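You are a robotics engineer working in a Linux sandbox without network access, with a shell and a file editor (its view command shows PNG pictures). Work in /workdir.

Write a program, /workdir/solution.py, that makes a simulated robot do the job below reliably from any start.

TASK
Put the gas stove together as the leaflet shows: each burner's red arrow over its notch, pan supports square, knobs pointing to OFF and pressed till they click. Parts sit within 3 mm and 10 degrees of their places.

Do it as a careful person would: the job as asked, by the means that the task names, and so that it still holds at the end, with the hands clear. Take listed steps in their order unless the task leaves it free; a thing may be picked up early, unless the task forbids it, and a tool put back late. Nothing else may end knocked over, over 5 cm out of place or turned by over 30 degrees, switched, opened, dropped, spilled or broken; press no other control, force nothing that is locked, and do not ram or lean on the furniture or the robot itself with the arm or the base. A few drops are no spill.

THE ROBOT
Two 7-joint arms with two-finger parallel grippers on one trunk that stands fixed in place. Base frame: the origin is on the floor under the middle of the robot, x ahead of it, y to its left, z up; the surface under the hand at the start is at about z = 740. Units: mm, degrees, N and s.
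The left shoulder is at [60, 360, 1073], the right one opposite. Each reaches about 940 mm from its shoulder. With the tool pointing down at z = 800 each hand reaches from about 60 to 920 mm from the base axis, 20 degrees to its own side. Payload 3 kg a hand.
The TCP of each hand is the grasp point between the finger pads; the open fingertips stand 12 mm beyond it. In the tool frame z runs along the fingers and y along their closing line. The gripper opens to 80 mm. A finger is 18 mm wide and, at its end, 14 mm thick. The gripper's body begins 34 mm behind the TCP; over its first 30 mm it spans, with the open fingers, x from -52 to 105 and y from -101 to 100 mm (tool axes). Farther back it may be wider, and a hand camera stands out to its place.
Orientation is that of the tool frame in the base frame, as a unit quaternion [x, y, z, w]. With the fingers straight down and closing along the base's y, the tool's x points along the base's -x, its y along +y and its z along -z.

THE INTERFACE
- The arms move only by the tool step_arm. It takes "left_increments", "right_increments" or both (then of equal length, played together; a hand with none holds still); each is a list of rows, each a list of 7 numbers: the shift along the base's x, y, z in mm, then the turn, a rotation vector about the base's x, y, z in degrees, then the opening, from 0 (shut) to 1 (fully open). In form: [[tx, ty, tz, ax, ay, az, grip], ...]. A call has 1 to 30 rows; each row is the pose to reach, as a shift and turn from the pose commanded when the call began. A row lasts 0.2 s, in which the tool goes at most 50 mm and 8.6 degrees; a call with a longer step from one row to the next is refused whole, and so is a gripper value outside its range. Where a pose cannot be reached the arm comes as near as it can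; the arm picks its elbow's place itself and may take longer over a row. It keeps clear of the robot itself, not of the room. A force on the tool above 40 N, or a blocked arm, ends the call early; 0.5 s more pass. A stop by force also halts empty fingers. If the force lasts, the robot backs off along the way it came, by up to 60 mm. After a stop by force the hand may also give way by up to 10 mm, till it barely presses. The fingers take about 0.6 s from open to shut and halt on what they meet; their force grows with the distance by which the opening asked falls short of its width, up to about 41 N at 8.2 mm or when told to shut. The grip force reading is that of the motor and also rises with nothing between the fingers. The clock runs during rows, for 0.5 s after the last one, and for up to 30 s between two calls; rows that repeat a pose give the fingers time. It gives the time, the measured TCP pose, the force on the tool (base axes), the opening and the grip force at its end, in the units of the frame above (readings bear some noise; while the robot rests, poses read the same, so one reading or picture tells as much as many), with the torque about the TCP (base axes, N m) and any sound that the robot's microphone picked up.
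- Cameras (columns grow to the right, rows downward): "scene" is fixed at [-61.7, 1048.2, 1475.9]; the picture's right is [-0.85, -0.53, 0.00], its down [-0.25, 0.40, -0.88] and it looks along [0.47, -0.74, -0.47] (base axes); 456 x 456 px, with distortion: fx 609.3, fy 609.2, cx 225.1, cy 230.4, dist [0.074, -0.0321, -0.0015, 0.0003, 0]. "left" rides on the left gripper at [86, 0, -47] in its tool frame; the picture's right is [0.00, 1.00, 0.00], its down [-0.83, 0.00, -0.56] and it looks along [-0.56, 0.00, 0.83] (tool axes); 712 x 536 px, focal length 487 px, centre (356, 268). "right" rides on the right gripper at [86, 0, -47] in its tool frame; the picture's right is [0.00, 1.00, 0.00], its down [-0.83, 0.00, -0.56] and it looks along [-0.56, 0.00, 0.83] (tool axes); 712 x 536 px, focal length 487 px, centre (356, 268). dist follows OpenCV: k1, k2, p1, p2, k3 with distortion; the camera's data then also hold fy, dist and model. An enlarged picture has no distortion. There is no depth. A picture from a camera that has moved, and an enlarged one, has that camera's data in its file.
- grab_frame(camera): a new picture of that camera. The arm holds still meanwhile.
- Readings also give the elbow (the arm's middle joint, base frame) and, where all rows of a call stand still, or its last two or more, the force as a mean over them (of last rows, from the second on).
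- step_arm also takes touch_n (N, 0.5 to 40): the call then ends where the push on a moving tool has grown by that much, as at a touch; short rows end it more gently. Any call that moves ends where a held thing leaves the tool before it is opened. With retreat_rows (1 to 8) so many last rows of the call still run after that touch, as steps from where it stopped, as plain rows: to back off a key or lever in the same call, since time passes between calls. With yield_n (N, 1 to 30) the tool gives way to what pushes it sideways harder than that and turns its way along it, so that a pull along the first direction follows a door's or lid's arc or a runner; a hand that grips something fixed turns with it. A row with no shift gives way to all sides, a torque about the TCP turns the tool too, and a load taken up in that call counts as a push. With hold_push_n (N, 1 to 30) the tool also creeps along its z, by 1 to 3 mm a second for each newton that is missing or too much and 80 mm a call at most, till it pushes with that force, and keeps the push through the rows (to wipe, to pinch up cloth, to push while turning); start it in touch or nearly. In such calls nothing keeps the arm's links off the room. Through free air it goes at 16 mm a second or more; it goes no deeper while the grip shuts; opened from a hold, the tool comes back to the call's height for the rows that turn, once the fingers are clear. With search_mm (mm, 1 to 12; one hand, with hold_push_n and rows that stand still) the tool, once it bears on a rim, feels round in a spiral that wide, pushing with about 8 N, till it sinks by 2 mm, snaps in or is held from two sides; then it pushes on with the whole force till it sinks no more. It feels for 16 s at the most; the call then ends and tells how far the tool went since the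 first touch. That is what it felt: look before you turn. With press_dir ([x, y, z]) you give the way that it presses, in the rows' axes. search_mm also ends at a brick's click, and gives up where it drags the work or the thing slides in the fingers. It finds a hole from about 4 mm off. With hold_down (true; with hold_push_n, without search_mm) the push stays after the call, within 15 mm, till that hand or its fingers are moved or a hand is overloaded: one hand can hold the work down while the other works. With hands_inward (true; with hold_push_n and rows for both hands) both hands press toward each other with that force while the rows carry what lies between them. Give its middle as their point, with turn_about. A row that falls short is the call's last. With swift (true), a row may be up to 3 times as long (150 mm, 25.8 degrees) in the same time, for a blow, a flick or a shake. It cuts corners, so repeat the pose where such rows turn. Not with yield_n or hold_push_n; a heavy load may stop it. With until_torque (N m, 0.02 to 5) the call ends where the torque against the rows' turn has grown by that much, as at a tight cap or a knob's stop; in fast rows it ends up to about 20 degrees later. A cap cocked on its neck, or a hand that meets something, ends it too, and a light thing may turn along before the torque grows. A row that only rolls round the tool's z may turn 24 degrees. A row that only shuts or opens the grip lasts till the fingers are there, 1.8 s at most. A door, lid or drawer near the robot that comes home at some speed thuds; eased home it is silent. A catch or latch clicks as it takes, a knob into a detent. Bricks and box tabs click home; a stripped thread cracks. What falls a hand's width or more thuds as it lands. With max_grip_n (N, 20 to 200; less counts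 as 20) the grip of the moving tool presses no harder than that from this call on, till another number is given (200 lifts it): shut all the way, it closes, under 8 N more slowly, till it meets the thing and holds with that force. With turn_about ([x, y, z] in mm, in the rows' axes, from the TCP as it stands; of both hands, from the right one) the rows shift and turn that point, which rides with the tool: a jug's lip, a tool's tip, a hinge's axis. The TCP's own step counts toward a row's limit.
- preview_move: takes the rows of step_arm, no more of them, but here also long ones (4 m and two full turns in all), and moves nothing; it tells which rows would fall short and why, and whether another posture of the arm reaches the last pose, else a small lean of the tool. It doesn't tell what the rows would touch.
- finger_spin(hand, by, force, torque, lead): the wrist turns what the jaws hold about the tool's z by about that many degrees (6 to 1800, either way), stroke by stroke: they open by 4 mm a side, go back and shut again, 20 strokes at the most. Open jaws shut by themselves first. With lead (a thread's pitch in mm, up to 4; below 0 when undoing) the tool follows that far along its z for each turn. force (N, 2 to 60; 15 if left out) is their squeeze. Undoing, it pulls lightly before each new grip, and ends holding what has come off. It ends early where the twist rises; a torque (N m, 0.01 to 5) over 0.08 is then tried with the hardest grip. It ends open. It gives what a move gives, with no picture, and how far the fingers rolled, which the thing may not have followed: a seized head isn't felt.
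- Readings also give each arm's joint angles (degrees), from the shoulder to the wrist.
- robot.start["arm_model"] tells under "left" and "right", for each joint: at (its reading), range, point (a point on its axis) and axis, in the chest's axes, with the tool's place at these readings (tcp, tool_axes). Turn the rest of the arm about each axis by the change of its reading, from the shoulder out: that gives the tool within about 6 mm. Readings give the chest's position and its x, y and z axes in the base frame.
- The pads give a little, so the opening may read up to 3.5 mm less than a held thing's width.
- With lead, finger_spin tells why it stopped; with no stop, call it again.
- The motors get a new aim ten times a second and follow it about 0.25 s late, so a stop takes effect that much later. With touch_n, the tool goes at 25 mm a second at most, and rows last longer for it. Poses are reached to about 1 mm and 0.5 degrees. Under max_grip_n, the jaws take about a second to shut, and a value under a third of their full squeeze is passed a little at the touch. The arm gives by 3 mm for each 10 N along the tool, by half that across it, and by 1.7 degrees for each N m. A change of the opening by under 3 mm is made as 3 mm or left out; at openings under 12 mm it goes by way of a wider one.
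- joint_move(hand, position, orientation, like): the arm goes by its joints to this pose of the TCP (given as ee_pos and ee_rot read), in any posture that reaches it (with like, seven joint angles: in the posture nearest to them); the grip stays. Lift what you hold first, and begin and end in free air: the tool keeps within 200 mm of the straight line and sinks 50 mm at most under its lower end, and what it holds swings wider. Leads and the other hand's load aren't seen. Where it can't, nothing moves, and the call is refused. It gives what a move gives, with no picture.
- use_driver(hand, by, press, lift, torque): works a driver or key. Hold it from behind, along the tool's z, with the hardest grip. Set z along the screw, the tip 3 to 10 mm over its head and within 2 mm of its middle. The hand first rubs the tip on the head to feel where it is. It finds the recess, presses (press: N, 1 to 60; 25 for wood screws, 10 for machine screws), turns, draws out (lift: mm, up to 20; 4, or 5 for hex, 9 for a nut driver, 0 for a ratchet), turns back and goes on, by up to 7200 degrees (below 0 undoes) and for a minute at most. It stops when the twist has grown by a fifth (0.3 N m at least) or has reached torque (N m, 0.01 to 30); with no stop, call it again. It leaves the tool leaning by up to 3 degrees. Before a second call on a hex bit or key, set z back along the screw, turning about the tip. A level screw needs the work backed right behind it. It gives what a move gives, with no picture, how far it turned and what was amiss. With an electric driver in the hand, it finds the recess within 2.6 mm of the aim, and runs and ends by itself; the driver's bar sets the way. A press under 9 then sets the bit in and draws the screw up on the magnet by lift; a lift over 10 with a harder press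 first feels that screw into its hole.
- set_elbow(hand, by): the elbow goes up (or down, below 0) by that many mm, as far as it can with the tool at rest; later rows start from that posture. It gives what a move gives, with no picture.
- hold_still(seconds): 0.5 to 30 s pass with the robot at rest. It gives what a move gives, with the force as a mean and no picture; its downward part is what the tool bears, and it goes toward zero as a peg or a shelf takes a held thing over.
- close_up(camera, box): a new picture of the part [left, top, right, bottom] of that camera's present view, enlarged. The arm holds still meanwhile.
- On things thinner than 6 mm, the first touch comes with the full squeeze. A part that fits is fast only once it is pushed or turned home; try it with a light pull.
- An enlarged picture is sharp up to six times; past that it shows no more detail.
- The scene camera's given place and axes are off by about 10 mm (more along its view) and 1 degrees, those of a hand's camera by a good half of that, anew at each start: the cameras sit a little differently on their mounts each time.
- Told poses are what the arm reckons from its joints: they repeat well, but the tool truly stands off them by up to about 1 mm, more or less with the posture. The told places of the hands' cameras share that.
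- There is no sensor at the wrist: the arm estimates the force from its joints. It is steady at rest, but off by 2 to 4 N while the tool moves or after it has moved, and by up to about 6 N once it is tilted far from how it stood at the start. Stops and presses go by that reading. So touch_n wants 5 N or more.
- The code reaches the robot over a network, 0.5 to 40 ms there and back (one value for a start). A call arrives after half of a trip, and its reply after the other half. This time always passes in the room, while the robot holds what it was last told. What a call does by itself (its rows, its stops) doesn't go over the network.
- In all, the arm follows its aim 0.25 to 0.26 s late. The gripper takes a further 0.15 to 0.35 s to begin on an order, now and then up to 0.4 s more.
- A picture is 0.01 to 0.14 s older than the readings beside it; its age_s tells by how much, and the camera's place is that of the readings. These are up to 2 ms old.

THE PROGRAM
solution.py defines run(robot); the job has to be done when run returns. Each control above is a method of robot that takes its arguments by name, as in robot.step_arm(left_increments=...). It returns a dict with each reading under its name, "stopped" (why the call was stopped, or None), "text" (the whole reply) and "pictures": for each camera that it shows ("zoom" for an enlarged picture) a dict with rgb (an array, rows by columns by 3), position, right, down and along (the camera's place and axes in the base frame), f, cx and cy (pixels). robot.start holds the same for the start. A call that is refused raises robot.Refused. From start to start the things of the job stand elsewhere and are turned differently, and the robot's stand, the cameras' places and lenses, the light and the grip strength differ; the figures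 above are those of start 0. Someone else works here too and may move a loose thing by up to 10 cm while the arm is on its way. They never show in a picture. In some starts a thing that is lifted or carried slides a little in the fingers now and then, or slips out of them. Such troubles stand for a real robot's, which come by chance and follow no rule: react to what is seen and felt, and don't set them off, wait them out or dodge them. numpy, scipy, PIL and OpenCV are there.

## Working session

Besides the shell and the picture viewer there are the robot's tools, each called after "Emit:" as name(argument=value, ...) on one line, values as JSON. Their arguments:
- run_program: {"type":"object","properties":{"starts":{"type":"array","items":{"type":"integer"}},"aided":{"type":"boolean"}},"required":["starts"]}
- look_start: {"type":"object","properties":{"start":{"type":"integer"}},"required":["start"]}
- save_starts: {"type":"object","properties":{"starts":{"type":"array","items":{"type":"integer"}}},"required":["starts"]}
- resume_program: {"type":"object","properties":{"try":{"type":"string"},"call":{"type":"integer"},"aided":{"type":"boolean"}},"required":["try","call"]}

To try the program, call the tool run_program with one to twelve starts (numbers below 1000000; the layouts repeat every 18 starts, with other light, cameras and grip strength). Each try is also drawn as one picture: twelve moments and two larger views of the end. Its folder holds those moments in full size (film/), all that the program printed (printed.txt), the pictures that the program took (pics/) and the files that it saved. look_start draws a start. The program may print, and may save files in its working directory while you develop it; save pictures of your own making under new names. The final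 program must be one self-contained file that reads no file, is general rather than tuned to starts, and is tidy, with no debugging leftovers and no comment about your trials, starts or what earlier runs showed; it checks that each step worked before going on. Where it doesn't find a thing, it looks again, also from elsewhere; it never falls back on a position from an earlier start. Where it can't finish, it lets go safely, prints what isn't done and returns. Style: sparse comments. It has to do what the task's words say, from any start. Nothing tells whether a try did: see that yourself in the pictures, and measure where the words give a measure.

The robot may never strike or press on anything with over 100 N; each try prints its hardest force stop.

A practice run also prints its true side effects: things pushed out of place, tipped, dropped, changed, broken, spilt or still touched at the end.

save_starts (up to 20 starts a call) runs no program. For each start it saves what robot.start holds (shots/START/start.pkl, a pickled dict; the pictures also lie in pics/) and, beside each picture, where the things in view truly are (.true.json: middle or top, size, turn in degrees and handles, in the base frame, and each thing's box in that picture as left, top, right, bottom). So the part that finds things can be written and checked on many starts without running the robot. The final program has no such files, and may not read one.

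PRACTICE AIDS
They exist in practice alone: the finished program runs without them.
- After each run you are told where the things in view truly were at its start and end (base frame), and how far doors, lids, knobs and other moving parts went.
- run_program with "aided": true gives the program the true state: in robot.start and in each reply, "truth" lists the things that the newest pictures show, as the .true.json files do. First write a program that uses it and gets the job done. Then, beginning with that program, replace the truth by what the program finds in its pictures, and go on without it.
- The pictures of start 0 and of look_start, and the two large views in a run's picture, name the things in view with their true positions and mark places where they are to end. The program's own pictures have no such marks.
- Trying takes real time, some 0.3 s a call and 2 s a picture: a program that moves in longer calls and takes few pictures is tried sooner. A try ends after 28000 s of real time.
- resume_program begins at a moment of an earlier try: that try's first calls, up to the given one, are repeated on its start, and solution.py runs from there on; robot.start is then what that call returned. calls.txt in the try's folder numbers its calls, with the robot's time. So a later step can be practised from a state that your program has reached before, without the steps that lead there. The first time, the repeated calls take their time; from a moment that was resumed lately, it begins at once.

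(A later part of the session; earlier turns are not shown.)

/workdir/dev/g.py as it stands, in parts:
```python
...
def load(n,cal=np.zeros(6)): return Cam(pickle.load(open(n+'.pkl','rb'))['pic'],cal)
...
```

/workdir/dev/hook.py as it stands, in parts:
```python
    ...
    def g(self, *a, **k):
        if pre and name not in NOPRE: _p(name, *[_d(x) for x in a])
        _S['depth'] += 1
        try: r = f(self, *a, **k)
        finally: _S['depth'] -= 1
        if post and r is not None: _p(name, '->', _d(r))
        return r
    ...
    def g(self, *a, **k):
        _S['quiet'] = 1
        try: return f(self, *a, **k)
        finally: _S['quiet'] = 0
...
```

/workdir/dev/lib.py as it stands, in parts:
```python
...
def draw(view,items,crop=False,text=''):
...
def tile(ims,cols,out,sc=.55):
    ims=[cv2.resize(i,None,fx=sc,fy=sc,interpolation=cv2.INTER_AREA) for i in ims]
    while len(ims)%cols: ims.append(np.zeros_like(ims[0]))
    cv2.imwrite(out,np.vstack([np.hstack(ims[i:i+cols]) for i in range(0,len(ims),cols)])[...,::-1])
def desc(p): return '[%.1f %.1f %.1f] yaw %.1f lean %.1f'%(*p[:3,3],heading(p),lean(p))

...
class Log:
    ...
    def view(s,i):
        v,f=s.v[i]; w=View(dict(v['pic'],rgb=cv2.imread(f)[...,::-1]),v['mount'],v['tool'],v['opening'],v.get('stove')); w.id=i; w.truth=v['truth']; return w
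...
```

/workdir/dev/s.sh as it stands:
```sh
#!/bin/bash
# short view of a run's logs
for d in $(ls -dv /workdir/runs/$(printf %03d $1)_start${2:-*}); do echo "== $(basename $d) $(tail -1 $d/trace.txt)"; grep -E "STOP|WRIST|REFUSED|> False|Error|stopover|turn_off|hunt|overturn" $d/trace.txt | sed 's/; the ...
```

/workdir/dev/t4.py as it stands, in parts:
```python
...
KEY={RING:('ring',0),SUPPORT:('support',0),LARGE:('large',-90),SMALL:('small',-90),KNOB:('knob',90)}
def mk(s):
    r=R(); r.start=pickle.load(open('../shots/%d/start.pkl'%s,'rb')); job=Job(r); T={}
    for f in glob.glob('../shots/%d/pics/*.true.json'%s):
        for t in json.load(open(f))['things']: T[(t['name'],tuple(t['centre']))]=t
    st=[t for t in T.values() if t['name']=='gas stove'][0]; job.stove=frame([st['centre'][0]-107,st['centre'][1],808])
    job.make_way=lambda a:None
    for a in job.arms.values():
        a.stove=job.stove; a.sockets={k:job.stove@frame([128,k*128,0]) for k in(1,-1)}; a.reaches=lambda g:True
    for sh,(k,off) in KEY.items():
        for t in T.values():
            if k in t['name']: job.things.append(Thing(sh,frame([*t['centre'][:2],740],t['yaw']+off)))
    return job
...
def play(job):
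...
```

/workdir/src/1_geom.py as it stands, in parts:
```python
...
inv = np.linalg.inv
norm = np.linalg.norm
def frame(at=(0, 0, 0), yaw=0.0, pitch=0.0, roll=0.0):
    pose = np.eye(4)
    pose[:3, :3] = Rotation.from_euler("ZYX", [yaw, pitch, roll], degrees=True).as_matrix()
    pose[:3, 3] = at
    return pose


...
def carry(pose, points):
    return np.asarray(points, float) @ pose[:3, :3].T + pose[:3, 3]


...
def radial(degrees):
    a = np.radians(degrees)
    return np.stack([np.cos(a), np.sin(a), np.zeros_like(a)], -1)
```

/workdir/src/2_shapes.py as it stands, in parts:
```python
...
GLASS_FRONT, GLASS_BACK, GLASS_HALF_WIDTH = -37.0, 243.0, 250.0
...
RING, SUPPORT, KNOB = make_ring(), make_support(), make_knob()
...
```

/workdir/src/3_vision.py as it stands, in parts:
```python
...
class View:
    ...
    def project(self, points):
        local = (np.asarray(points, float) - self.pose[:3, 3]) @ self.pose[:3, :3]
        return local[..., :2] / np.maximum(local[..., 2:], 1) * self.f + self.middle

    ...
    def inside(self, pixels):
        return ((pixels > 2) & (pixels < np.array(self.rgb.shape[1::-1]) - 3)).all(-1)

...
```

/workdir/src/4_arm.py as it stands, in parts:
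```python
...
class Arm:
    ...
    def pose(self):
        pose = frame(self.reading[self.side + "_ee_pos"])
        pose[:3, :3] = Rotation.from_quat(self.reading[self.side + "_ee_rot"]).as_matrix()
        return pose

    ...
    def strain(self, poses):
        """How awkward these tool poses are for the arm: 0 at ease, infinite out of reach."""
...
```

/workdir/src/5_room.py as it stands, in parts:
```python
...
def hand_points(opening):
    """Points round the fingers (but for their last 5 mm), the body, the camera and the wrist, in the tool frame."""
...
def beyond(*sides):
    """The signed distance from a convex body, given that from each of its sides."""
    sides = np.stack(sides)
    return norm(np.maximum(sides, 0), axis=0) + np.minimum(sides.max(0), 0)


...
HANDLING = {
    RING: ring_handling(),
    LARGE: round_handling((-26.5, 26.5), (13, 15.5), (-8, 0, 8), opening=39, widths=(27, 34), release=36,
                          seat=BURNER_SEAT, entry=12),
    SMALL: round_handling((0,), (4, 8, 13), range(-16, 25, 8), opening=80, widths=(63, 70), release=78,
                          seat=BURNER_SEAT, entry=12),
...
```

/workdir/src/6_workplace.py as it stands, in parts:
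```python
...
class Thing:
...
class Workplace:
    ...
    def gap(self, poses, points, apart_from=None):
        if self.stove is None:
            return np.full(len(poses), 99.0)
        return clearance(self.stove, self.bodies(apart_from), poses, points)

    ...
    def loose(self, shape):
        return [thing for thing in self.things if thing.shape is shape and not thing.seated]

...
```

Emit:
run_program(starts=[4,5,6,7,11,14,20,24,34,43,8,35], aided=true)

```text
start 4: the program ran to its end; ended at 566 s after 437 calls; force stops 0; side effects: none; picture: runs/026_start4/film.png
truly, at the start (base frame, mm): burner drip ring middle [586.0, 213.0, 746.0], turned 167.0 degrees; large brass burner middle [470.0, -25.0, 754.0], turned -125.0 degrees; pan support middle [795.0, 161.0, 765.0], turned 13.0 degrees; burner drip ring middle [501.0, -648.0, 746.0], turned -14.0 degrees; small brass burner middle [497.0, -411.0, 754.0], turned -9.0 degrees; pan support middle [727.0, -666.0, 765.0], turned 90.0 degrees; gas knob middle [468.0, -148.0, 752.0], turned 42.0 degrees; gas knob middle [499.0, -330.0, 752.0], turned -133.0 degrees; gas stove middle [702.0, -200.0, 784.0], turned -90.0 degrees
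truly, at the end (base frame, mm): burner drip ring middle [723.0, -73.0, 814.0], turned 167.0 degrees; large brass burner middle [724.0, -72.0, 830.0], turned -90.0 degrees; pan support middle [724.0, -71.0, 836.0], turned 0.0 degrees; burner drip ring middle [723.0, -329.0, 814.0], turned -15.0 degrees; small brass burner middle [723.0, -328.0, 830.0], turned -90.0 degrees; pan support middle [722.0, -328.0, 836.0], turned 90.0 degrees; gas knob middle [595.0, -167.0, 822.0], turned -89.0 degrees; gas knob middle [595.0, -233.0, 822.0], turned -89.0 degrees; gas stove middle [702.0, -200.0, 784.0], turned -90.0 degrees

start 5: the program ran to its end; ended at 539 s after 423 calls; force stops 0; side effects: none; picture: runs/026_start5/film.png
truly, at the start (base frame, mm): burner drip ring middle [498.0, 258.0, 746.0], turned -71.0 degrees; large brass burner middle [427.0, 50.0, 754.0], turned -52.0 degrees; pan support middle [735.0, 217.0, 765.0], turned -113.0 degrees; burner drip ring middle [495.0, -585.0, 746.0], turned -93.0 degrees; small brass burner middle [443.0, -368.0, 754.0], turned -173.0 degrees; pan support middle [726.0, -578.0, 765.0], turned 148.0 degrees; gas knob middle [427.0, -162.0, 752.0], turned 121.0 degrees; gas knob middle [454.0, -278.0, 752.0], turned 55.0 degrees; gas stove middle [652.0, -150.0, 784.0], turned -90.0 degrees
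truly, at the end (base frame, mm): burner drip ring middle [672.0, -22.0, 814.0], turned -57.0 degrees; large brass burner middle [673.0, -23.0, 830.0], turned -90.0 degrees; pan support middle [672.0, -22.0, 836.0], turned -90.0 degrees; burner drip ring middle [673.0, -279.0, 814.0], turned -94.0 degrees; small brass burner middle [673.0, -278.0, 830.0], turned -90.0 degrees; pan support middle [673.0, -279.0, 836.0], turned -180.0 degrees; gas knob middle [545.0, -117.0, 822.0], turned -91.0 degrees; gas knob middle [545.0, -183.0, 822.0], turned -89.0 degrees; gas stove middle [652.0, -150.0, 784.0], turned -90.0 degrees

start 6: the program ran to its end; ended at 592 s after 466 calls; force stops 0; side effects: none; picture: runs/026_start6/film.png
truly, at the start (base frame, mm): burner drip ring middle [511.0, 311.0, 746.0], turned -78.0 degrees; large brass burner middle [485.0, 108.0, 754.0], turned -57.0 degrees; pan support middle [746.0, 304.0, 765.0], turned -120.0 degrees; burner drip ring middle [532.0, -543.0, 746.0], turned -36.0 degrees; small brass burner middle [477.0, -305.0, 754.0], turned 111.0 degrees; pan support middle [753.0, -551.0, 765.0], turned -3.0 degrees; gas knob middle [476.0, -8.0, 752.0], turned 142.0 degrees; gas knob middle [476.0, -116.0, 752.0], turned 105.0 degrees; gas stove middle [702.0, -100.0, 784.0], turned -90.0 degrees
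truly, at the end (base frame, mm): burner drip ring middle [723.0, 28.0, 814.0], turned -48.0 degrees; large brass burner middle [723.0, 27.0, 830.0], turned -90.0 degrees; pan support middle [723.0, 29.0, 836.0], turned -90.0 degrees; burner drip ring middle [723.0, -229.0, 814.0], turned -37.0 degrees; small brass burner middle [724.0, -228.0, 830.0], turned -89.0 degrees; pan support middle [723.0, -228.0, 836.0], turned 1.0 degrees; gas knob middle [595.0, -133.0, 822.0], turned -90.0 degrees; gas knob middle [595.0, -67.0, 822.0], turned -91.0 degrees; gas stove middle [702.0, -100.0, 784.0], turned -90.0 degrees
large burner: it slipped from the left hand

start 7: the program ran to its end; ended at 537 s after 428 calls; force stops 0; side effects: none; picture: runs/026_start7/film.png
truly, at the start (base frame, mm): burner drip ring middle [492.0, 236.0, 746.0], turned 93.0 degrees; large brass burner middle [472.0, 39.0, 754.0], turned -141.0 degrees; pan support middle [725.0, 233.0, 765.0], turned -33.0 degrees; burner drip ring middle [522.0, -645.0, 746.0], turned -90.0 degrees; small brass burner middle [486.0, -440.0, 754.0], turned -36.0 degrees; pan support middle [855.0, -658.0, 765.0], turned -69.0 degrees; gas knob middle [469.0, -184.0, 752.0], turned 177.0 degrees; gas knob middle [497.0, -115.0, 752.0], turned 179.0 degrees; gas stove middle [702.0, -200.0, 784.0], turned -90.0 degrees
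truly, at the end (base frame, mm): burner drip ring middle [723.0, -72.0, 814.0], turned 63.0 degrees; large brass burner middle [723.0, -72.0, 830.0], turned -90.0 degrees; pan support middle [723.0, -72.0, 836.0], turned 0.0 degrees; burner drip ring middle [722.0, -329.0, 814.0], turned -89.0 degrees; small brass burner middle [724.0, -328.0, 830.0], turned -90.0 degrees; pan support middle [723.0, -330.0, 836.0], turned 0.0 degrees; gas knob middle [595.0, -167.0, 822.0], turned -86.0 degrees; gas knob middle [595.0, -233.0, 822.0], turned -91.0 degrees; gas stove middle [702.0, -200.0, 784.0], turned -90.0 degrees

start 11: the program ran to its end; ended at 551 s after 434 calls; force stops 0; side effects: none; picture: runs/026_start11/film.png
truly, at the start (base frame, mm): burner drip ring middle [535.0, 251.0, 746.0], turned -63.0 degrees; large brass burner middle [385.0, 57.0, 754.0], turned -114.0 degrees; pan support middle [790.0, 291.0, 765.0], turned -117.0 degrees; burner drip ring middle [506.0, -635.0, 746.0], turned 70.0 degrees; small brass burner middle [456.0, -337.0, 754.0], turned -1.0 degrees; pan support middle [732.0, -550.0, 765.0], turned 26.0 degrees; gas knob middle [411.0, -97.0, 752.0], turned -141.0 degrees; gas knob middle [430.0, -191.0, 752.0], turned -147.0 degrees; gas stove middle [652.0, -150.0, 784.0], turned -90.0 degrees
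truly, at the end (base frame, mm): burner drip ring middle [672.0, -23.0, 814.0], turned -63.0 degrees; large brass burner middle [674.0, -22.0, 830.0], turned -90.0 degrees; pan support middle [673.0, -22.0, 836.0], turned -90.0 degrees; burner drip ring middle [672.0, -279.0, 814.0], turned 68.0 degrees; small brass burner middle [674.0, -278.0, 830.0], turned -90.0 degrees; pan support middle [672.0, -277.0, 836.0], turned 0.0 degrees; gas knob middle [545.0, -117.0, 822.0], turned -90.0 degrees; gas knob middle [545.0, -183.0, 822.0], turned -90.0 degrees; gas stove middle [652.0, -150.0, 784.0], turned -90.0 degrees

start 14: the program ran to its end; ended at 578 s after 462 calls; force stops 0; side effects: none; picture: runs/026_start14/film.png
truly, at the start (base frame, mm): burner drip ring middle [472.0, 327.0, 746.0], turned 77.0 degrees; large brass burner middle [429.0, 99.0, 754.0], turned -144.0 degrees; pan support middle [762.0, 260.0, 765.0], turned -171.0 degrees; burner drip ring middle [483.0, -528.0, 746.0], turned -85.0 degrees; small brass burner middle [423.0, -349.0, 754.0], turned -142.0 degrees; pan support middle [682.0, -577.0, 765.0], turned -15.0 degrees; gas knob middle [411.0, -59.0, 752.0], turned -108.0 degrees; gas knob middle [439.0, -168.0, 752.0], turned -26.0 degrees; gas stove middle [652.0, -150.0, 784.0], turned -90.0 degrees; stove leaflet middle [931.0, -197.0, 873.0], turned -85.0 degrees
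truly, at the end (base frame, mm): burner drip ring middle [673.0, -22.0, 814.0], turned 117.0 degrees; large brass burner middle [673.0, -22.0, 830.0], turned -90.0 degrees; pan support middle [674.0, -22.0, 836.0], turned -180.0 degrees; burner drip ring middle [672.0, -278.0, 814.0], turned -86.0 degrees; small brass burner middle [673.0, -278.0, 830.0], turned -90.0 degrees; pan support middle [672.0, -279.0, 836.0], turned 0.0 degrees; gas knob middle [545.0, -117.0, 822.0], turned -91.0 degrees; gas knob middle [545.0, -183.0, 822.0], turned -89.0 degrees; gas stove middle [652.0, -150.0, 784.0], turned -90.0 degrees; stove leaflet middle [931.0, -197.0, 873.0], turned -85.0 degrees
drip ring: it slipped from the left hand
drip ring: it slipped from the right hand

start 20: the program ran to its end; ended at 592 s after 467 calls; force stops 0; side effects: none; picture: runs/026_start20/film.png
truly, at the start (base frame, mm): burner drip ring middle [506.0, 205.0, 746.0], turned -89.0 degrees; large brass burner middle [449.0, -61.0, 754.0], turned -162.0 degrees; pan support middle [772.0, 219.0, 765.0], turned -21.0 degrees; burner drip ring middle [628.0, -639.0, 746.0], turned -87.0 degrees; small brass burner middle [479.0, -381.0, 754.0], turned -126.0 degrees; pan support middle [921.0, -599.0, 765.0], turned -91.0 degrees; gas knob middle [460.0, -257.0, 752.0], turned -104.0 degrees; gas knob middle [636.0, -510.0, 752.0], turned -36.0 degrees; gas stove middle [702.0, -200.0, 784.0], turned -90.0 degrees
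truly, at the end (base frame, mm): burner drip ring middle [723.0, -73.0, 814.0], turned -103.0 degrees; large brass burner middle [723.0, -72.0, 830.0], turned -90.0 degrees; pan support middle [723.0, -72.0, 836.0], turned 0.0 degrees; burner drip ring middle [724.0, -328.0, 814.0], turned -97.0 degrees; small brass burner middle [724.0, -328.0, 830.0], turned -90.0 degrees; pan support middle [724.0, -329.0, 836.0], turned 0.0 degrees; gas knob middle [595.0, -167.0, 822.0], turned -91.0 degrees; gas knob middle [595.0, -233.0, 822.0], turned -92.0 degrees; gas stove middle [702.0, -200.0, 784.0], turned -90.0 degrees
drip ring: it slipped from the right hand
pan support: it slipped from the right hand

start 24: the program ran to its end; ended at 628 s after 511 calls; force stops 0; side effects: none; picture: runs/026_start24/film.png
truly, at the start (base frame, mm): burner drip ring middle [511.0, 311.0, 746.0], turned -78.0 degrees; large brass burner middle [485.0, 108.0, 754.0], turned -57.0 degrees; pan support middle [746.0, 304.0, 765.0], turned -120.0 degrees; burner drip ring middle [532.0, -543.0, 746.0], turned -36.0 degrees; small brass burner middle [477.0, -305.0, 754.0], turned 111.0 degrees; pan support middle [753.0, -551.0, 765.0], turned -3.0 degrees; gas knob middle [476.0, -8.0, 752.0], turned 142.0 degrees; gas knob middle [476.0, -116.0, 752.0], turned 105.0 degrees; gas stove middle [702.0, -100.0, 784.0], turned -90.0 degrees; stove leaflet middle [963.0, -104.0, 873.0], turned -89.0 degrees
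truly, at the end (base frame, mm): burner drip ring middle [723.0, 28.0, 814.0], turned -48.0 degrees; large brass burner middle [723.0, 27.0, 830.0], turned -90.0 degrees; pan support middle [723.0, 27.0, 836.0], turned -90.0 degrees; burner drip ring middle [723.0, -228.0, 814.0], turned -38.0 degrees; small brass burner middle [723.0, -228.0, 830.0], turned -92.0 degrees; pan support middle [723.0, -228.0, 836.0], turned 0.0 degrees; gas knob middle [595.0, -133.0, 822.0], turned -91.0 degrees; gas knob middle [595.0, -67.0, 822.0], turned -90.0 degrees; gas stove middle [702.0, -100.0, 784.0], turned -90.0 degrees; stove leaflet middle [963.0, -104.0, 873.0], turned -89.0 degrees
small burner: it slipped from the right hand
pan support: it slipped from the left hand

start 34: the program ran to its end; ended at 589 s after 465 calls; force stops 0; side effects: none; picture: runs/026_start34/film.png
truly, at the start (base frame, mm): burner drip ring middle [475.0, 219.0, 746.0], turned -144.0 degrees; large brass burner middle [427.0, -26.0, 754.0], turned 108.0 degrees; pan support middle [734.0, 194.0, 765.0], turned 52.0 degrees; burner drip ring middle [496.0, -724.0, 746.0], turned 21.0 degrees; small brass burner middle [405.0, -469.0, 754.0], turned -32.0 degrees; pan support middle [750.0, -692.0, 765.0], turned -54.0 degrees; gas knob middle [410.0, -210.0, 752.0], turned 80.0 degrees; gas knob middle [469.0, -289.0, 752.0], turned 107.0 degrees; gas stove middle [652.0, -250.0, 784.0], turned -90.0 degrees
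truly, at the end (base frame, mm): burner drip ring middle [672.0, -123.0, 814.0], turned -98.0 degrees; large brass burner middle [673.0, -122.0, 830.0], turned -90.0 degrees; pan support middle [672.0, -123.0, 836.0], turned 90.0 degrees; burner drip ring middle [673.0, -378.0, 814.0], turned 23.0 degrees; small brass burner middle [673.0, -378.0, 830.0], turned -90.0 degrees; pan support middle [673.0, -378.0, 836.0], turned -90.0 degrees; gas knob middle [545.0, -217.0, 822.0], turned -90.0 degrees; gas knob middle [545.0, -283.0, 822.0], turned -90.0 degrees; gas stove middle [652.0, -250.0, 784.0], turned -90.0 degrees

start 43: the program ran to its end; ended at 542 s after 446 calls; force stops 0; side effects: none; picture: runs/026_start43/film.png
truly, at the start (base frame, mm): burner drip ring middle [492.0, 236.0, 746.0], turned 93.0 degrees; large brass burner middle [472.0, 39.0, 754.0], turned -141.0 degrees; pan support middle [725.0, 233.0, 765.0], turned -33.0 degrees; burner drip ring middle [522.0, -645.0, 746.0], turned -90.0 degrees; small brass burner middle [486.0, -440.0, 754.0], turned -36.0 degrees; pan support middle [855.0, -658.0, 765.0], turned -69.0 degrees; gas knob middle [469.0, -184.0, 752.0], turned 177.0 degrees; gas knob middle [497.0, -115.0, 752.0], turned 179.0 degrees; gas stove middle [702.0, -200.0, 784.0], turned -90.0 degrees
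truly, at the end (base frame, mm): burner drip ring middle [724.0, -72.0, 814.0], turned 151.0 degrees; large brass burner middle [724.0, -72.0, 830.0], turned -91.0 degrees; pan support middle [723.0, -72.0, 836.0], turned 0.0 degrees; burner drip ring middle [722.0, -328.0, 814.0], turned -89.0 degrees; small brass burner middle [723.0, -328.0, 830.0], turned -90.0 degrees; pan support middle [723.0, -328.0, 836.0], turned 0.0 degrees; gas knob middle [595.0, -167.0, 822.0], turned -87.0 degrees; gas knob middle [595.0, -233.0, 822.0], turned -91.0 degrees; gas stove middle [702.0, -200.0, 784.0], turned -90.0 degrees

start 8: the program ran to its end; ended at 541 s after 430 calls; force stops 0; side effects: none; picture: runs/026_start8/film.png
truly, at the start (base frame, mm): burner drip ring middle [522.0, 249.0, 746.0], turned -175.0 degrees; large brass burner middle [429.0, 11.0, 754.0], turned -79.0 degrees; pan support middle [860.0, 219.0, 765.0], turned -17.0 degrees; burner drip ring middle [443.0, -523.0, 746.0], turned -90.0 degrees; small brass burner middle [455.0, -274.0, 754.0], turned -173.0 degrees; pan support middle [664.0, -612.0, 765.0], turned 82.0 degrees; gas knob middle [373.0, -165.0, 752.0], turned 126.0 degrees; gas knob middle [441.0, -155.0, 752.0], turned 73.0 degrees; gas stove middle [652.0, -150.0, 784.0], turned -90.0 degrees
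truly, at the end (base frame, mm): burner drip ring middle [673.0, -21.0, 814.0], turned -176.0 degrees; large brass burner middle [673.0, -22.0, 830.0], turned -90.0 degrees; pan support middle [673.0, -22.0, 836.0], turned 0.0 degrees; burner drip ring middle [672.0, -278.0, 814.0], turned -90.0 degrees; small brass burner middle [673.0, -278.0, 830.0], turned -90.0 degrees; pan support middle [673.0, -279.0, 836.0], turned 90.0 degrees; gas knob middle [545.0, -117.0, 822.0], turned -90.0 degrees; gas knob middle [545.0, -183.0, 822.0], turned -90.0 degrees; gas stove middle [652.0, -150.0, 784.0], turned -90.0 degrees

start 35: the program ran to its end; ended at 586 s after 447 calls; force stops 0; side effects: none; picture: runs/026_start35/film.png
truly, at the start (base frame, mm): burner drip ring middle [502.0, 264.0, 746.0], turned -110.0 degrees; large brass burner middle [447.0, 48.0, 754.0], turned 87.0 degrees; pan support middle [733.0, 301.0, 765.0], turned 65.0 degrees; burner drip ring middle [520.0, -526.0, 746.0], turned -153.0 degrees; small brass burner middle [437.0, -303.0, 754.0], turned -58.0 degrees; pan support middle [755.0, -574.0, 765.0], turned 161.0 degrees; gas knob middle [421.0, -108.0, 752.0], turned 96.0 degrees; gas knob middle [469.0, -173.0, 752.0], turned 107.0 degrees; gas stove middle [652.0, -150.0, 784.0], turned -90.0 degrees
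truly, at the end (base frame, mm): burner drip ring middle [673.0, -23.0, 814.0], turned -109.0 degrees; large brass burner middle [673.0, -21.0, 830.0], turned -90.0 degrees; pan support middle [673.0, -21.0, 836.0], turned 90.0 degrees; burner drip ring middle [673.0, -278.0, 814.0], turned -152.0 degrees; small brass burner middle [674.0, -278.0, 830.0], turned -90.0 degrees; pan support middle [673.0, -279.0, 836.0], turned 179.0 degrees; gas knob middle [545.0, -117.0, 822.0], turned -90.0 degrees; gas knob middle [545.0, -183.0, 822.0], turned -89.0 degrees; gas stove middle [652.0, -150.0, 784.0], turned -90.0 degrees
large burner: the fingers met something above the large burner
```

```bash
cd /workdir && dev/s.sh 26; grep -B8 -A14 "let_go" runs/026_start35/trace.txt | cut -c1-190 | head -40
```

```text
== 026_start4  566 437  END real 565s
 220 171   approach -> False
== 026_start5  539 423  END real 531s
== 026_start6  592 466  END real 602s
 208 166   STOP row 6 (left hand): SLIP [492.8, 133.7, 809.0] 0.0 11.5 6
 268 217   WRIST right [9.1, 23.2, -7.2, 148.8, -44.1, 3.4, 85.6]
 270 218   WRIST right [9.1, 23.2, -7.3, 148.8, -44.2, 3.3, 85.6]
 515 398    WRIST unwind right
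 523 406   turn_off right knob[595.2 -133.2 812.0 y-6.2 l1.1]
== 026_start7  537 428  END real 553s
== 026_start8  541 430  END real 561s
 165 138   approach -> False
 264 214    WRIST right [17.5, 17.1, -7.1, 157.1, -13.4, -1.7, 26.8]
 266 217   WRIST right [18.0, 18.5, -7.5, 156.9, -13.3, -2.8, 27.0]
 269 218   WRIST right [19.0, 22.8, -8.4, 155.9, -13.1, -6.7, 27.1]
 270 219   WRIST right [18.8, 22.8, -8.3, 156.0, -13.1, -6.8, 27.1]
 272 220   WRIST right [19.2, 12.8, -8.5, 158.3, -12.9, 1.4, 26.5]
== 026_start11  551 434  END real 553s
 169 138   approach -> False
 269 210    WRIST right [48.3, 3.7, -33.3, 160.4, 77.0, 3.1, -80.6]
 272 213    WRIST right [45.6, 21.9, -29.8, 147.9, 107.5, 11.5, -106.3]
 275 216   WRIST right [45.6, 23.4, -29.9, 147.2, 109.0, 12.4, -108.1]
 276 217   WRIST right [45.7, 23.4, -29.9, 147.2, 109.5, 12.2, -108.0]
 277 218   WRIST right [45.8, 23.6, -29.6, 147.0, 108.7, 11.6, -107.0]
 278 219   WRIST right [45.7, 23.4, -29.9, 147.2, 109.5, 12.2, -108.0]
 281 220   WRIST right [46.2, 27.9, -30.3, 145.2, 115.5, 14.8, -113.1]
 282 221   WRIST right [46.2, 27.9, -30.3, 145.2, 115.6, 14.8, -113.2]
 284 222   WRIST right [45.1, 17.0, -29.4, 150.4, 98.6, 9.1, -99.1]
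 316 244    WRIST unwind right
== 026_start14  578 462  END real 577s
 123 101   STOP row 7 (left hand): SLIP [547.0, 347.9, 809.4] 0.0 80.0 11
 200 160   STOP row 10 (right hand): SLIP [504.5, -604.9, 841.4] 10.8 0.0 11
== 026_start20  592 467  END real 607s
 182 137    STOP row 9 (right hand): SLIP [653.1, -493.4, 861.5] 80.1 0.0 13
 396 304   STOP row 6 (right hand): SLIP [877.4, -598.4, 830.7] 22.3 0.0 6
== 026_start24  628 511  END real 650s
 259 210   STOP row 6 (right hand): SLIP [478.3, -305.6, 801.6] 36.3 21.8 6
 385 312   STOP row 6 (left hand): SLIP [706.8, 326.0, 830.1] 0.0 78.1 6
== 026_start34  589 465  END real 595s
 422 325   turn_off left knob[545.2 -218.1 812.6 y10.1 l0.7]
 469 368   stopover knob[469.5 -288.3 739.5 y-163.7 l0.0] -1
 469 370   stopover -> plan(9.9 left knob[469.5 -288.3 739.5 y-163.7 l0.0] pick<469.5 -288.3 761.0 y-4 p-16 r-0> end<429.6 -209.9 761.4 y20 p-16 r0>)
== 026_start35  586 447  END real 592s
 121 100   approach -> False
large burner: the fingers met something above the large burner
== 026_start43  542 446  END real 560s
 164 136   approach -> False
 206 166  advance large burner 1
 206 167   direct -> plan(8.4 right large burner[447.3 48.5 739.8 y-3.2 l0.0] pick<453.4 74.3 765.9 y167 p8 r0> end<668.6 -47.8 841.5 y-10 p8 r-0>)
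 215 171    fit large burner (V171) [447.0 48.4 740.2 y-3.2 l0.1] 0.89 c0.38 err [0.  0.4 0.2] y-0 tl0
 215 171    fit knob (V171) [445.5 48.3 741.7 y-86.9 l0.0] 0.42 c0.20 err [ 24.5 156.3   1.8] y87 tl0
 219 174    fit large burner (V171 V174) [447.0 48.5 740.2 y-3.2 l0.2] 0.88 c0.40 err [-0.   0.5  0.2] y-0 tl0
 219 174    agree 0.86
 219 174   approach -> True
 224 177   feel short 12.7 lat [0.2 0.7] F [0.3, 0.8, 3.2] touch q [26, 37, 21, 118, -43, 30, -86]
 224 177   let_go right False
 225 178  advance large burner 1
 225 179   direct -> plan(9.6 right large burner[447.0 48.5 740.2 y-3.2 l0.2] pick<448.4 74.9 765.2 y-3 p-0 r0> end<673.2 -48.2 840.3 y180 p-0 r0>)
 234 183    fit large burner (V183) [447.6 48.3 740.0 y-3.2 l0.1] 0.87 c0.45 err [ 0.5  0.3 -0. ] y-0 tl0
 234 183    fit knob (V183) [450.2 47.1 739.9 y-32.5 l0.0] 0.37 c0.08 err [ 29.2 155.1  -0. ] y142 tl0
 238 186    fit large burner (V183 V186) [447.4 48.4 740.1 y-3.2 l0.1] 0.88 c0.23 err [0.4 0.3 0.1] y-0 tl0
 238 186    agree 0.85
 238 186   approach -> True
 242 188   feel short 0.3 lat [-0.  -0.1] F [0.1, 0.4, 2.6]  q [44, 36, 4, 118, -4, 26, 54]
 243 189   shut 31.2 23.4
 245 190   lower right [673.2 -21.7 815.3 y179.9 l0.0] ..
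 258 196    fit large burner (V196) [673.0 -23.0 839.5 y180.0 l1.0] 0.81 c0.00 err [ 0.2 -0.2  0.5] y-0 tl1
 260 199    fit large burner (V199) [673.1 -21.8 835.3 y179.8 l0.2] 0.81 c0.00 err [0.1 0.1 0.3] y-0 tl0
 265 202    feel short 1.1 lat [ 0.4 -0.7] F [0.3, 0.8, 0.6]  q [1, 46, 31, 92, -29, 50, -137]
 265 202   lower -> True
```

```bash
cd /workdir/dev && cat > t8.py <<'E'
from t4 import *
import multiprocessing as mp
J=[mk(s) for s in range(18)]
def rel(j):
    out={}
    for sh in KEY:
        out[sh]=sorted([carry(inv(j.stove),t.pose[:3,3])[:2] for t in j.things if t.shape is sh],key=lambda p:p[1])
    return out
REL=[rel(j) for j in J]
def ok(sh,p,items):
    x,y=p
    if x<-193+sh.radius*.8 or abs(y)>620 or x>330: return False
    if beyond(np.array(max(GLASS_FRONT-x,x-GLASS_BACK)),np.array(abs(y)-250))<sh.radius+8: return False
    return all(norm(p-q)>sh.radius+s.radius+10 for s,q in items)
def gen(seed):
    rng=np.random.default_rng(seed); job=mk(int(rng.integers(18))); items=[]
    for sh in KEY:
        for k in range(len(REL[0][sh])):
            for _ in range(200):
                p=REL[rng.integers(18)][sh][k]+rng.uniform(-15,15,2)
                if ok(sh,p,items): break
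            items.append((sh,p))
    i=rng.integers(8); sh,p0=items[i]
    for _ in range(200):
        p=p0+radial(rng.uniform(0,360))[:2]*rng.uniform(50,100)
        if ok(sh,p,items[:i]+items[i+1:]): items[i]=(sh,p); break
    job.things=[Thing(sh,job.stove@frame([*p,-68],rng.uniform(-180,180))) for sh,p in items]
    return job,items
def one(seed):
    job,items=gen(seed); out=play(job)
    return seed,job.stove[:2,3],out,[(s.name.split()[-1][0],p.round().tolist()) for s,p in items]
if __name__=='__main__':
    R=mp.Pool(2).map(one,range(int(sys.argv[1]),int(sys.argv[2])))
    print('stopovers',sum(any('STOP' in o for o in r[2]) for r in R))
    for r in R:
        if 'FAIL' in r[2][-1]: print(r[0],r[1],len(r[2]),r[2][-2:],r[3])
E
OMP_NUM_THREADS=1 timeout 570 python3 t8.py 0 200
```

```text
stopovers 0
74 [ 645. -100.] 6 ['sR 10.6 -36/-12>-0/-12 z48', 'FAIL pan support'] [('r', [-48.0, -469.0]), ('r', [8.0, 388.0]), ('s', [178.0, -390.0]), ('s', [323.0, 369.0]), ('b', [-131.0, 314.0]), ('b', [-118.0, -140.0]), ('k', [-105.0, -18.0]), ('k', [-141.0, -68.0])]
79 [ 545. -100.] 7 ['sR 6.4 -1/-12>-0/-12 z48', 'FAIL knob'] [('r', [-62.0, -461.0]), ('r', [-59.0, 397.0]), ('s', [307.0, -390.0]), ('s', [231.0, 374.0]), ('b', [-119.0, 143.0]), ('b', [-126.0, -232.0]), ('k', [-89.0, -8.0]), ('k', [-93.0, 44.0])]
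124 [ 545. -200.] 6 ['sL 5.1 -84/-12>-90/-12 z48', 'FAIL pan support'] [('r', [-53.0, -364.0]), ('r', [-15.0, 422.0]), ('s', [305.0, -393.0]), ('s', [188.0, 375.0]), ('b', [-120.0, 181.0]), ('b', [-89.0, -116.0]), ('k', [-107.0, -21.0]), ('k', [-138.0, 47.0])]
129 [ 645. -100.] 6 ['sL 6.6 42/-12>-0/-12 z48', 'FAIL pan support'] [('r', [-71.0, -431.0]), ('r', [-84.0, 468.0]), ('s', [311.0, -415.0]), ('s', [181.0, 442.0]), ('b', [-104.0, 210.0]), ('b', [-95.0, -145.0]), ('k', [-106.0, -45.0]), ('k', [-124.0, 61.0])]
164 [ 545. -150.] 6 ['sL 6.4 -100/-12>-90/-12 z48', 'FAIL pan support'] [('r', [-41.0, -497.0]), ('r', [-83.0, 491.0]), ('s', [328.0, -349.0]), ('s', [174.0, 441.0]), ('b', [-112.0, 140.0]), ('b', [-84.0, -179.0]), ('k', [-117.0, -3.0]), ('k', [-126.0, 58.0])]
179 [ 545. -150.] 6 ['sL 6.6 -41/-18>-0/-18 z48', 'FAIL pan support'] [('r', [-36.0, -460.0]), ('r', [-77.0, 400.0]), ('s', [321.0, -388.0]), ('s', [329.0, 367.0]), ('b', [-138.0, 242.0]), ('b', [-165.0, -154.0]), ('k', [-79.0, -170.0]), ('k', [-117.0, 2.0])]
```

```bash
cd /workdir/dev && cat > t9.py <<'E'
from t8 import *
for seed in map(int,sys.argv[1:]):
    job,items=gen(seed); out=play(job); sh=SUPPORT if 'support' in out[-1] else KNOB
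    for th in job.loose(sh):
        print(seed,desc(th.pose),desc(inv(job.stove)@th.pose))
        how=HANDLING[sh]; picks=th.pose@how.grasps
        for a in job.arms.values():
            s=a.strain(picks); g=job.gap(picks,hand_points(how.opening),th.pose)
            o=np.argsort(np.where(np.isfinite(s),s,99)+np.maximum(8-g,0))[:5]
            print('  ',a.side,[(ypr(picks[i]),round(float(s[i]),1),round(float(g[i]))) for i in o])
E
python3 t9.py 74 79 124 129 164 179
```

```text
74 [968.3 269.4 740.0] yaw 33.4 lean 0.0 [323.3 369.4 -68.0] yaw 33.4 lean 0.0
   left [('-147/-6', inf, 21), ('-147/0', inf, 18), ('-57/-18', inf, 39), ('-57/-24', inf, 38), ('-57/-42', inf, 11)]
   right [('-147/-6', inf, 21), ('-147/0', inf, 18), ('-57/-18', inf, 39), ('-57/-24', inf, 38), ('-57/-42', inf, 11)]
79 [456.3 -107.9 740.0] yaw 143.6 lean 0.0 [-88.7 -7.9 -68.0] yaw 143.6 lean 0.0
   left [('-156/24', 0.0, -1), ('24/-24', 0.0, -1), ('-156/16', 0.0, -2), ('24/-16', 0.0, -2), ('-146/24', 0.0, -2)]
   right [('-6/8', 0.0, -4), ('-16/8', 0.0, -4), ('4/8', 0.0, -4), ('14/8', 0.0, -5), ('164/0', 0.3, -5)]
79 [452.3 -56.5 740.0] yaw 143.1 lean 0.0 [-92.7 43.5 -68.0] yaw 143.1 lean 0.0
   left [('-147/24', 0.0, 0), ('33/-24', 0.2, 0), ('-147/16', 0.0, -2), ('33/-16', 0.2, -2), ('-147/24', 0.0, -3)]
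   right [('153/24', 3.0, 2), ('-27/-24', 3.0, 2), ('153/16', 2.3, 0), ('-27/-16', 2.3, 0), ('143/24', 0.2, -3)]
124 [850.4 -593.3 740.0] yaw 155.9 lean 0.0 [305.4 -393.3 -68.0] yaw 155.9 lean 0.0
   left [('156/-42', inf, 11), ('156/-36', inf, 23), ('156/-30', inf, 34), ('156/-24', inf, 38), ('156/-18', inf, 39)]
   right [('-24/-12', 0.0, 3), ('-24/-18', 0.0, 2), ('-24/-24', 0.0, 2), ('-24/-6', 0.3, 2), ('-24/0', 1.6, 3)]
129 [955.6 -514.6 740.0] yaw -36.1 lean 0.0 [310.6 -414.6 -68.0] yaw -36.1 lean 0.0
   left [('-36/-6', inf, 10), ('-36/0', inf, 13), ('54/-18', inf, 39), ('54/-24', inf, 38), ('54/-30', inf, 34)]
   right [('-36/-42', 1.9, -1), ('-36/-36', 2.6, 0), ('-36/-30', 3.6, -1), ('-36/0', inf, 13), ('-36/-6', inf, 10)]
164 [873.3 -498.6 740.0] yaw -110.9 lean 0.0 [328.3 -348.6 -68.0] yaw -110.9 lean 0.0
   left [('69/-6', inf, 40), ('69/0', inf, 41), ('69/-12', inf, 39), ('69/-18', inf, 39), ('69/-30', inf, 34)]
   right [('-21/-30', 3.2, -29), ('-21/-24', 0.0, -33), ('-21/-18', 0.0, -33), ('-21/-6', 0.4, -34), ('-21/-12', 0.0, -34)]
179 [865.6 -537.7 740.0] yaw 74.4 lean 0.0 [320.6 -387.7 -68.0] yaw 74.4 lean 0.0
   left [('74/-42', inf, 11), ('74/-36', inf, 23), ('74/-30', inf, 34), ('74/-24', inf, 38), ('74/-18', inf, 39)]
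   right [('-16/-6', 0.4, 1), ('-16/-12', 0.0, 0), ('-16/-24', 0.1, 0), ('-16/-18', 0.0, 0), ('-16/0', 1.7, 0)]
```

```bash
cd /workdir/dev && python3 - <<'E'
from t8 import *
for s,(j,r) in enumerate(zip(J,REL)):
    L=[t for f in glob.glob('../shots/%d/pics/*.true.json'%s) for t in json.load(open(f))['things'] if 'leaf' in t['name']][:1]
    print(s,j.stove[:2,3].astype(int),' '.join(sh.name.split()[-1][0]+str(np.round(p).astype(int).tolist()).replace(' ','') for sh in r for p in r[sh]),[(np.round(carry(inv(j.stove),t['centre'])).astype(int).tolist(),t['size'],t['yaw'],t['tilt']) for t in L])
E
grep -ho "stove leaflet[^;]*" ../runs/*/printed.txt | head -1
```

```text
0 [ 545 -150] r[-44,-383] r[-8,462] s[261,-362] s[257,435] b[-124,186] b[-116,-184] k[-100,-18] k[-79,70] [([392, 25, 65], [420.0, 193.0, 265.0], -94.0, 0)]
1 [ 545 -100] r[-37,-493] r[-20,409] s[232,-409] s[237,379] b[-123,155] b[-130,-229] k[-146,-124] k[-106,36] []
2 [ 595 -200] r[33,-439] r[-89,405] s[326,-399] s[177,419] b[-146,139] b[-116,-181] k[41,-310] k[-135,-57] []
3 [ 645 -100] r[-55,-500] r[-73,385] s[200,-383] s[219,432] b[-148,161] b[-178,-157] k[-86,-125] k[-95,-33] []
4 [ 595 -200] r[-94,-448] r[-9,413] s[132,-466] s[200,361] b[-125,175] b[-98,-211] k[-96,-130] k[-127,52] []
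5 [ 545 -150] r[-50,-435] r[-47,408] s[181,-428] s[190,367] b[-118,200] b[-102,-218] k[-91,-128] k[-118,-12] []
6 [ 595 -100] r[-63,-443] r[-84,411] s[158,-451] s[151,404] b[-110,208] b[-118,-205] k[-119,-16] k[-119,92] []
7 [ 595 -200] r[-73,-445] r[-103,436] s[260,-458] s[130,433] b[-123,239] b[-109,-240] k[-126,16] k[-98,85] []
8 [ 545 -150] r[-102,-373] r[-23,399] s[119,-462] s[315,369] b[-116,161] b[-90,-124] k[-172,-15] k[-104,-5] []
9 [ 645 -100] r[28,-420] r[-79,403] s[267,-446] s[139,374] b[-131,191] b[-132,-200] k[-88,-58] k[-123,46] []
10 [ 545 -150] r[-80,-392] r[-50,472] s[142,-381] s[182,375] b[-153,199] b[-116,-210] k[-86,-118] k[-127,104] []
11 [ 545 -150] r[-39,-485] r[-10,401] s[187,-400] s[245,441] b[-160,207] b[-89,-187] k[-115,-41] k[-134,53] []
12 [ 595 -200] r[-28,-431] r[-106,391] s[193,-397] s[116,420] b[-107,180] b[-121,-214] k[-80,-12] k[-94,78] []
13 [ 595 -150] r[21,-407] r[6,387] s[315,-396] s[227,374] b[-122,194] b[-123,-206] k[-132,-14] k[-92,53] []
14 [ 545 -150] r[-62,-378] r[-73,477] s[137,-427] s[217,410] b[-116,249] b[-122,-199] k[-106,-18] k[-134,91] [([386, -47, 65], [420.0, 193.0, 265.0], -85.0, 0)]
15 [ 545 -200] r[-66,-423] r[-92,459] s[197,-404] s[182,445] b[-124,212] b[-133,-216] k[-115,-17] k[-129,109] []
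16 [ 545 -250] r[-49,-474] r[-70,469] s[205,-442] s[189,444] b[-118,224] b[-140,-219] k[-76,-39] k[-135,40] [([371, 40, 65], [420.0, 193.0, 265.0], -88.0, 0)]
17 [ 545 -150] r[-25,-376] r[-43,414] s[210,-424] s[187,451] b[-98,198] b[-108,-152] k[-76,-23] k[-124,43] []
stove leaflet", "centre": [937.0, -125.0, 873.0], "size": [420.0, 193.0, 265.0], "yaw": -94.0, "tilt": 0, "foot_top_z": [740.0, 1005.0]}]
```

View /workdir/dev/scenes0.png

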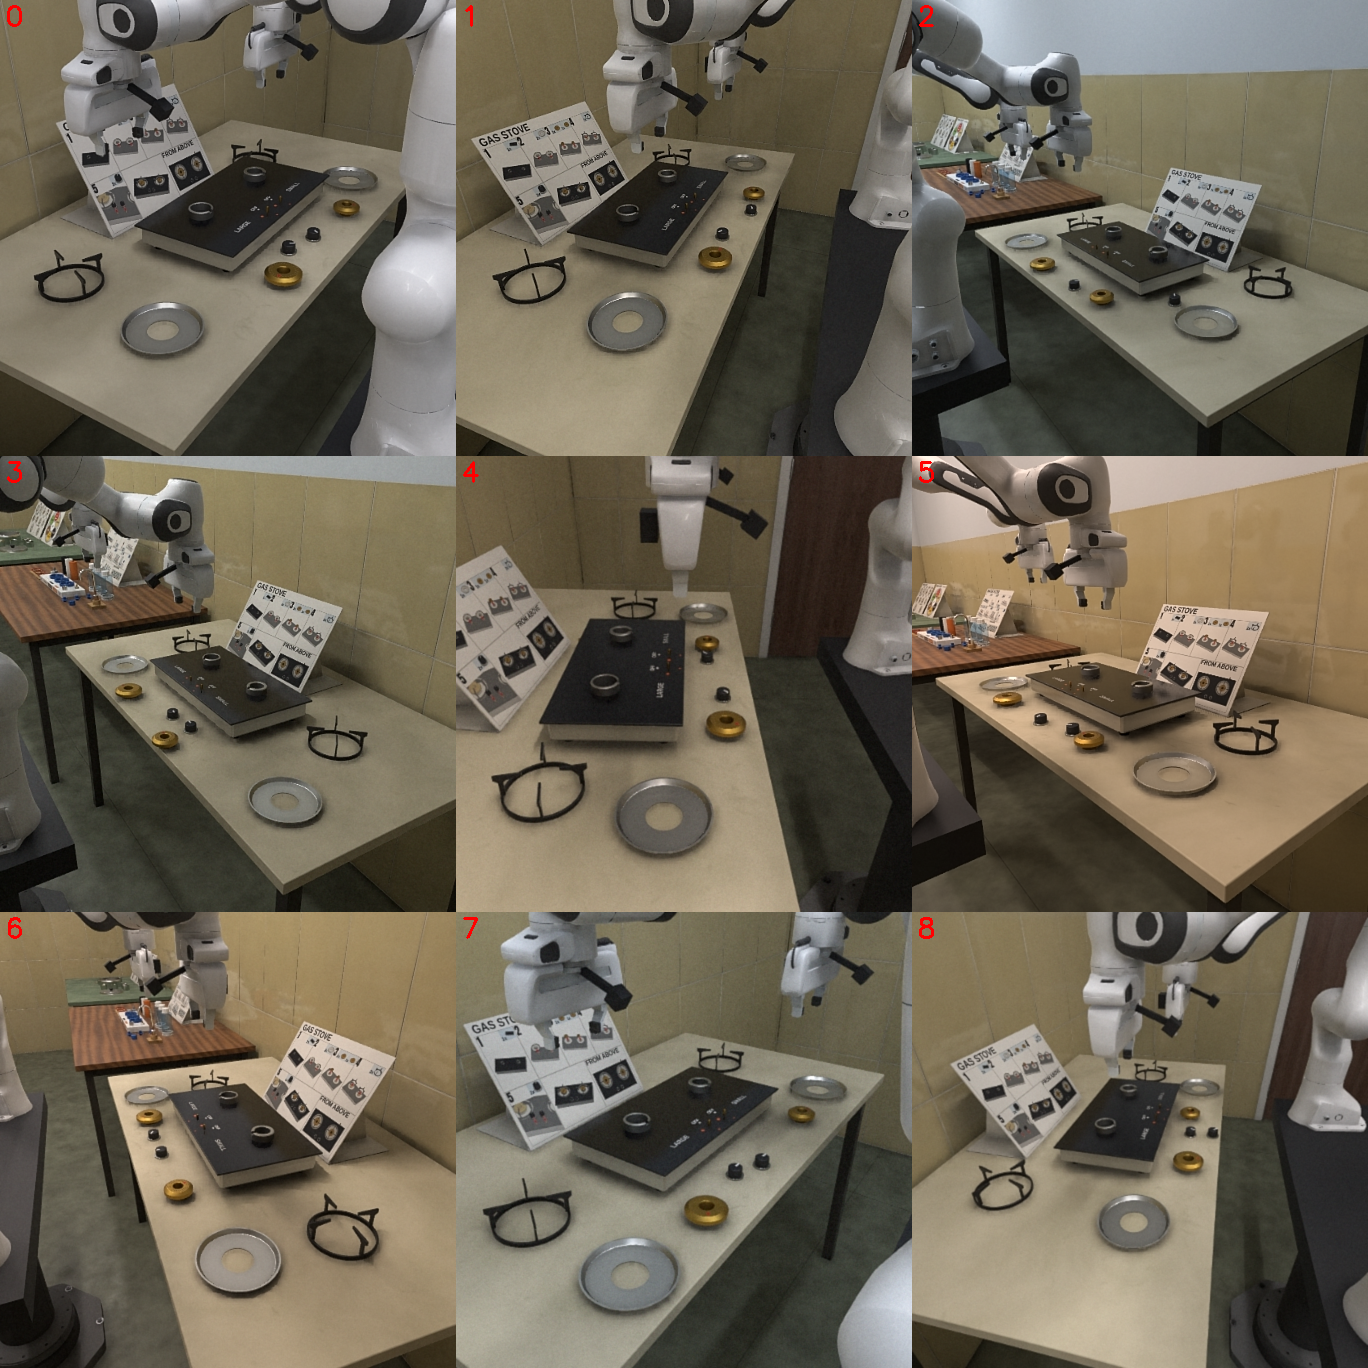

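```bash
cd /workdir/dev && python3 - <<'E'
from lib import *
L=Log('26.24'); ims=[]
for i,(v,f) in L.v.items():
    t=[t for t in v['truth'] if 'leaf' in t['name']]
    if t: c=t[0]; break
else: c=dict(centre=[963,-104,873],yaw=-89)
P=frame([*c['centre'][:2],740],c['yaw']+90)
best=[]
for i in L.v:
    v=L.view(i); pts=carry(P,[[-96.5,-210,0],[-96.5,210,0],[38,210,265],[38,-210,265]])
    u=v.project(pts); best.append((v.inside(u).sum()+v.inside(v.project(pts.mean(0))),i))
for n,i in sorted(best)[::-1][:2]:
    v=L.view(i); im=draw(v,[]); u=v.project(carry(P,[[-96.5,-210,0],[-96.5,210,0],[38,210,265],[38,-210,265]]))
    cv2.polylines(im,[u.astype(np.int32)],True,(255,0,0),2); ims.append(im)
tile(ims,2,'a.png',.8)
E
```

```text
(no output)
```

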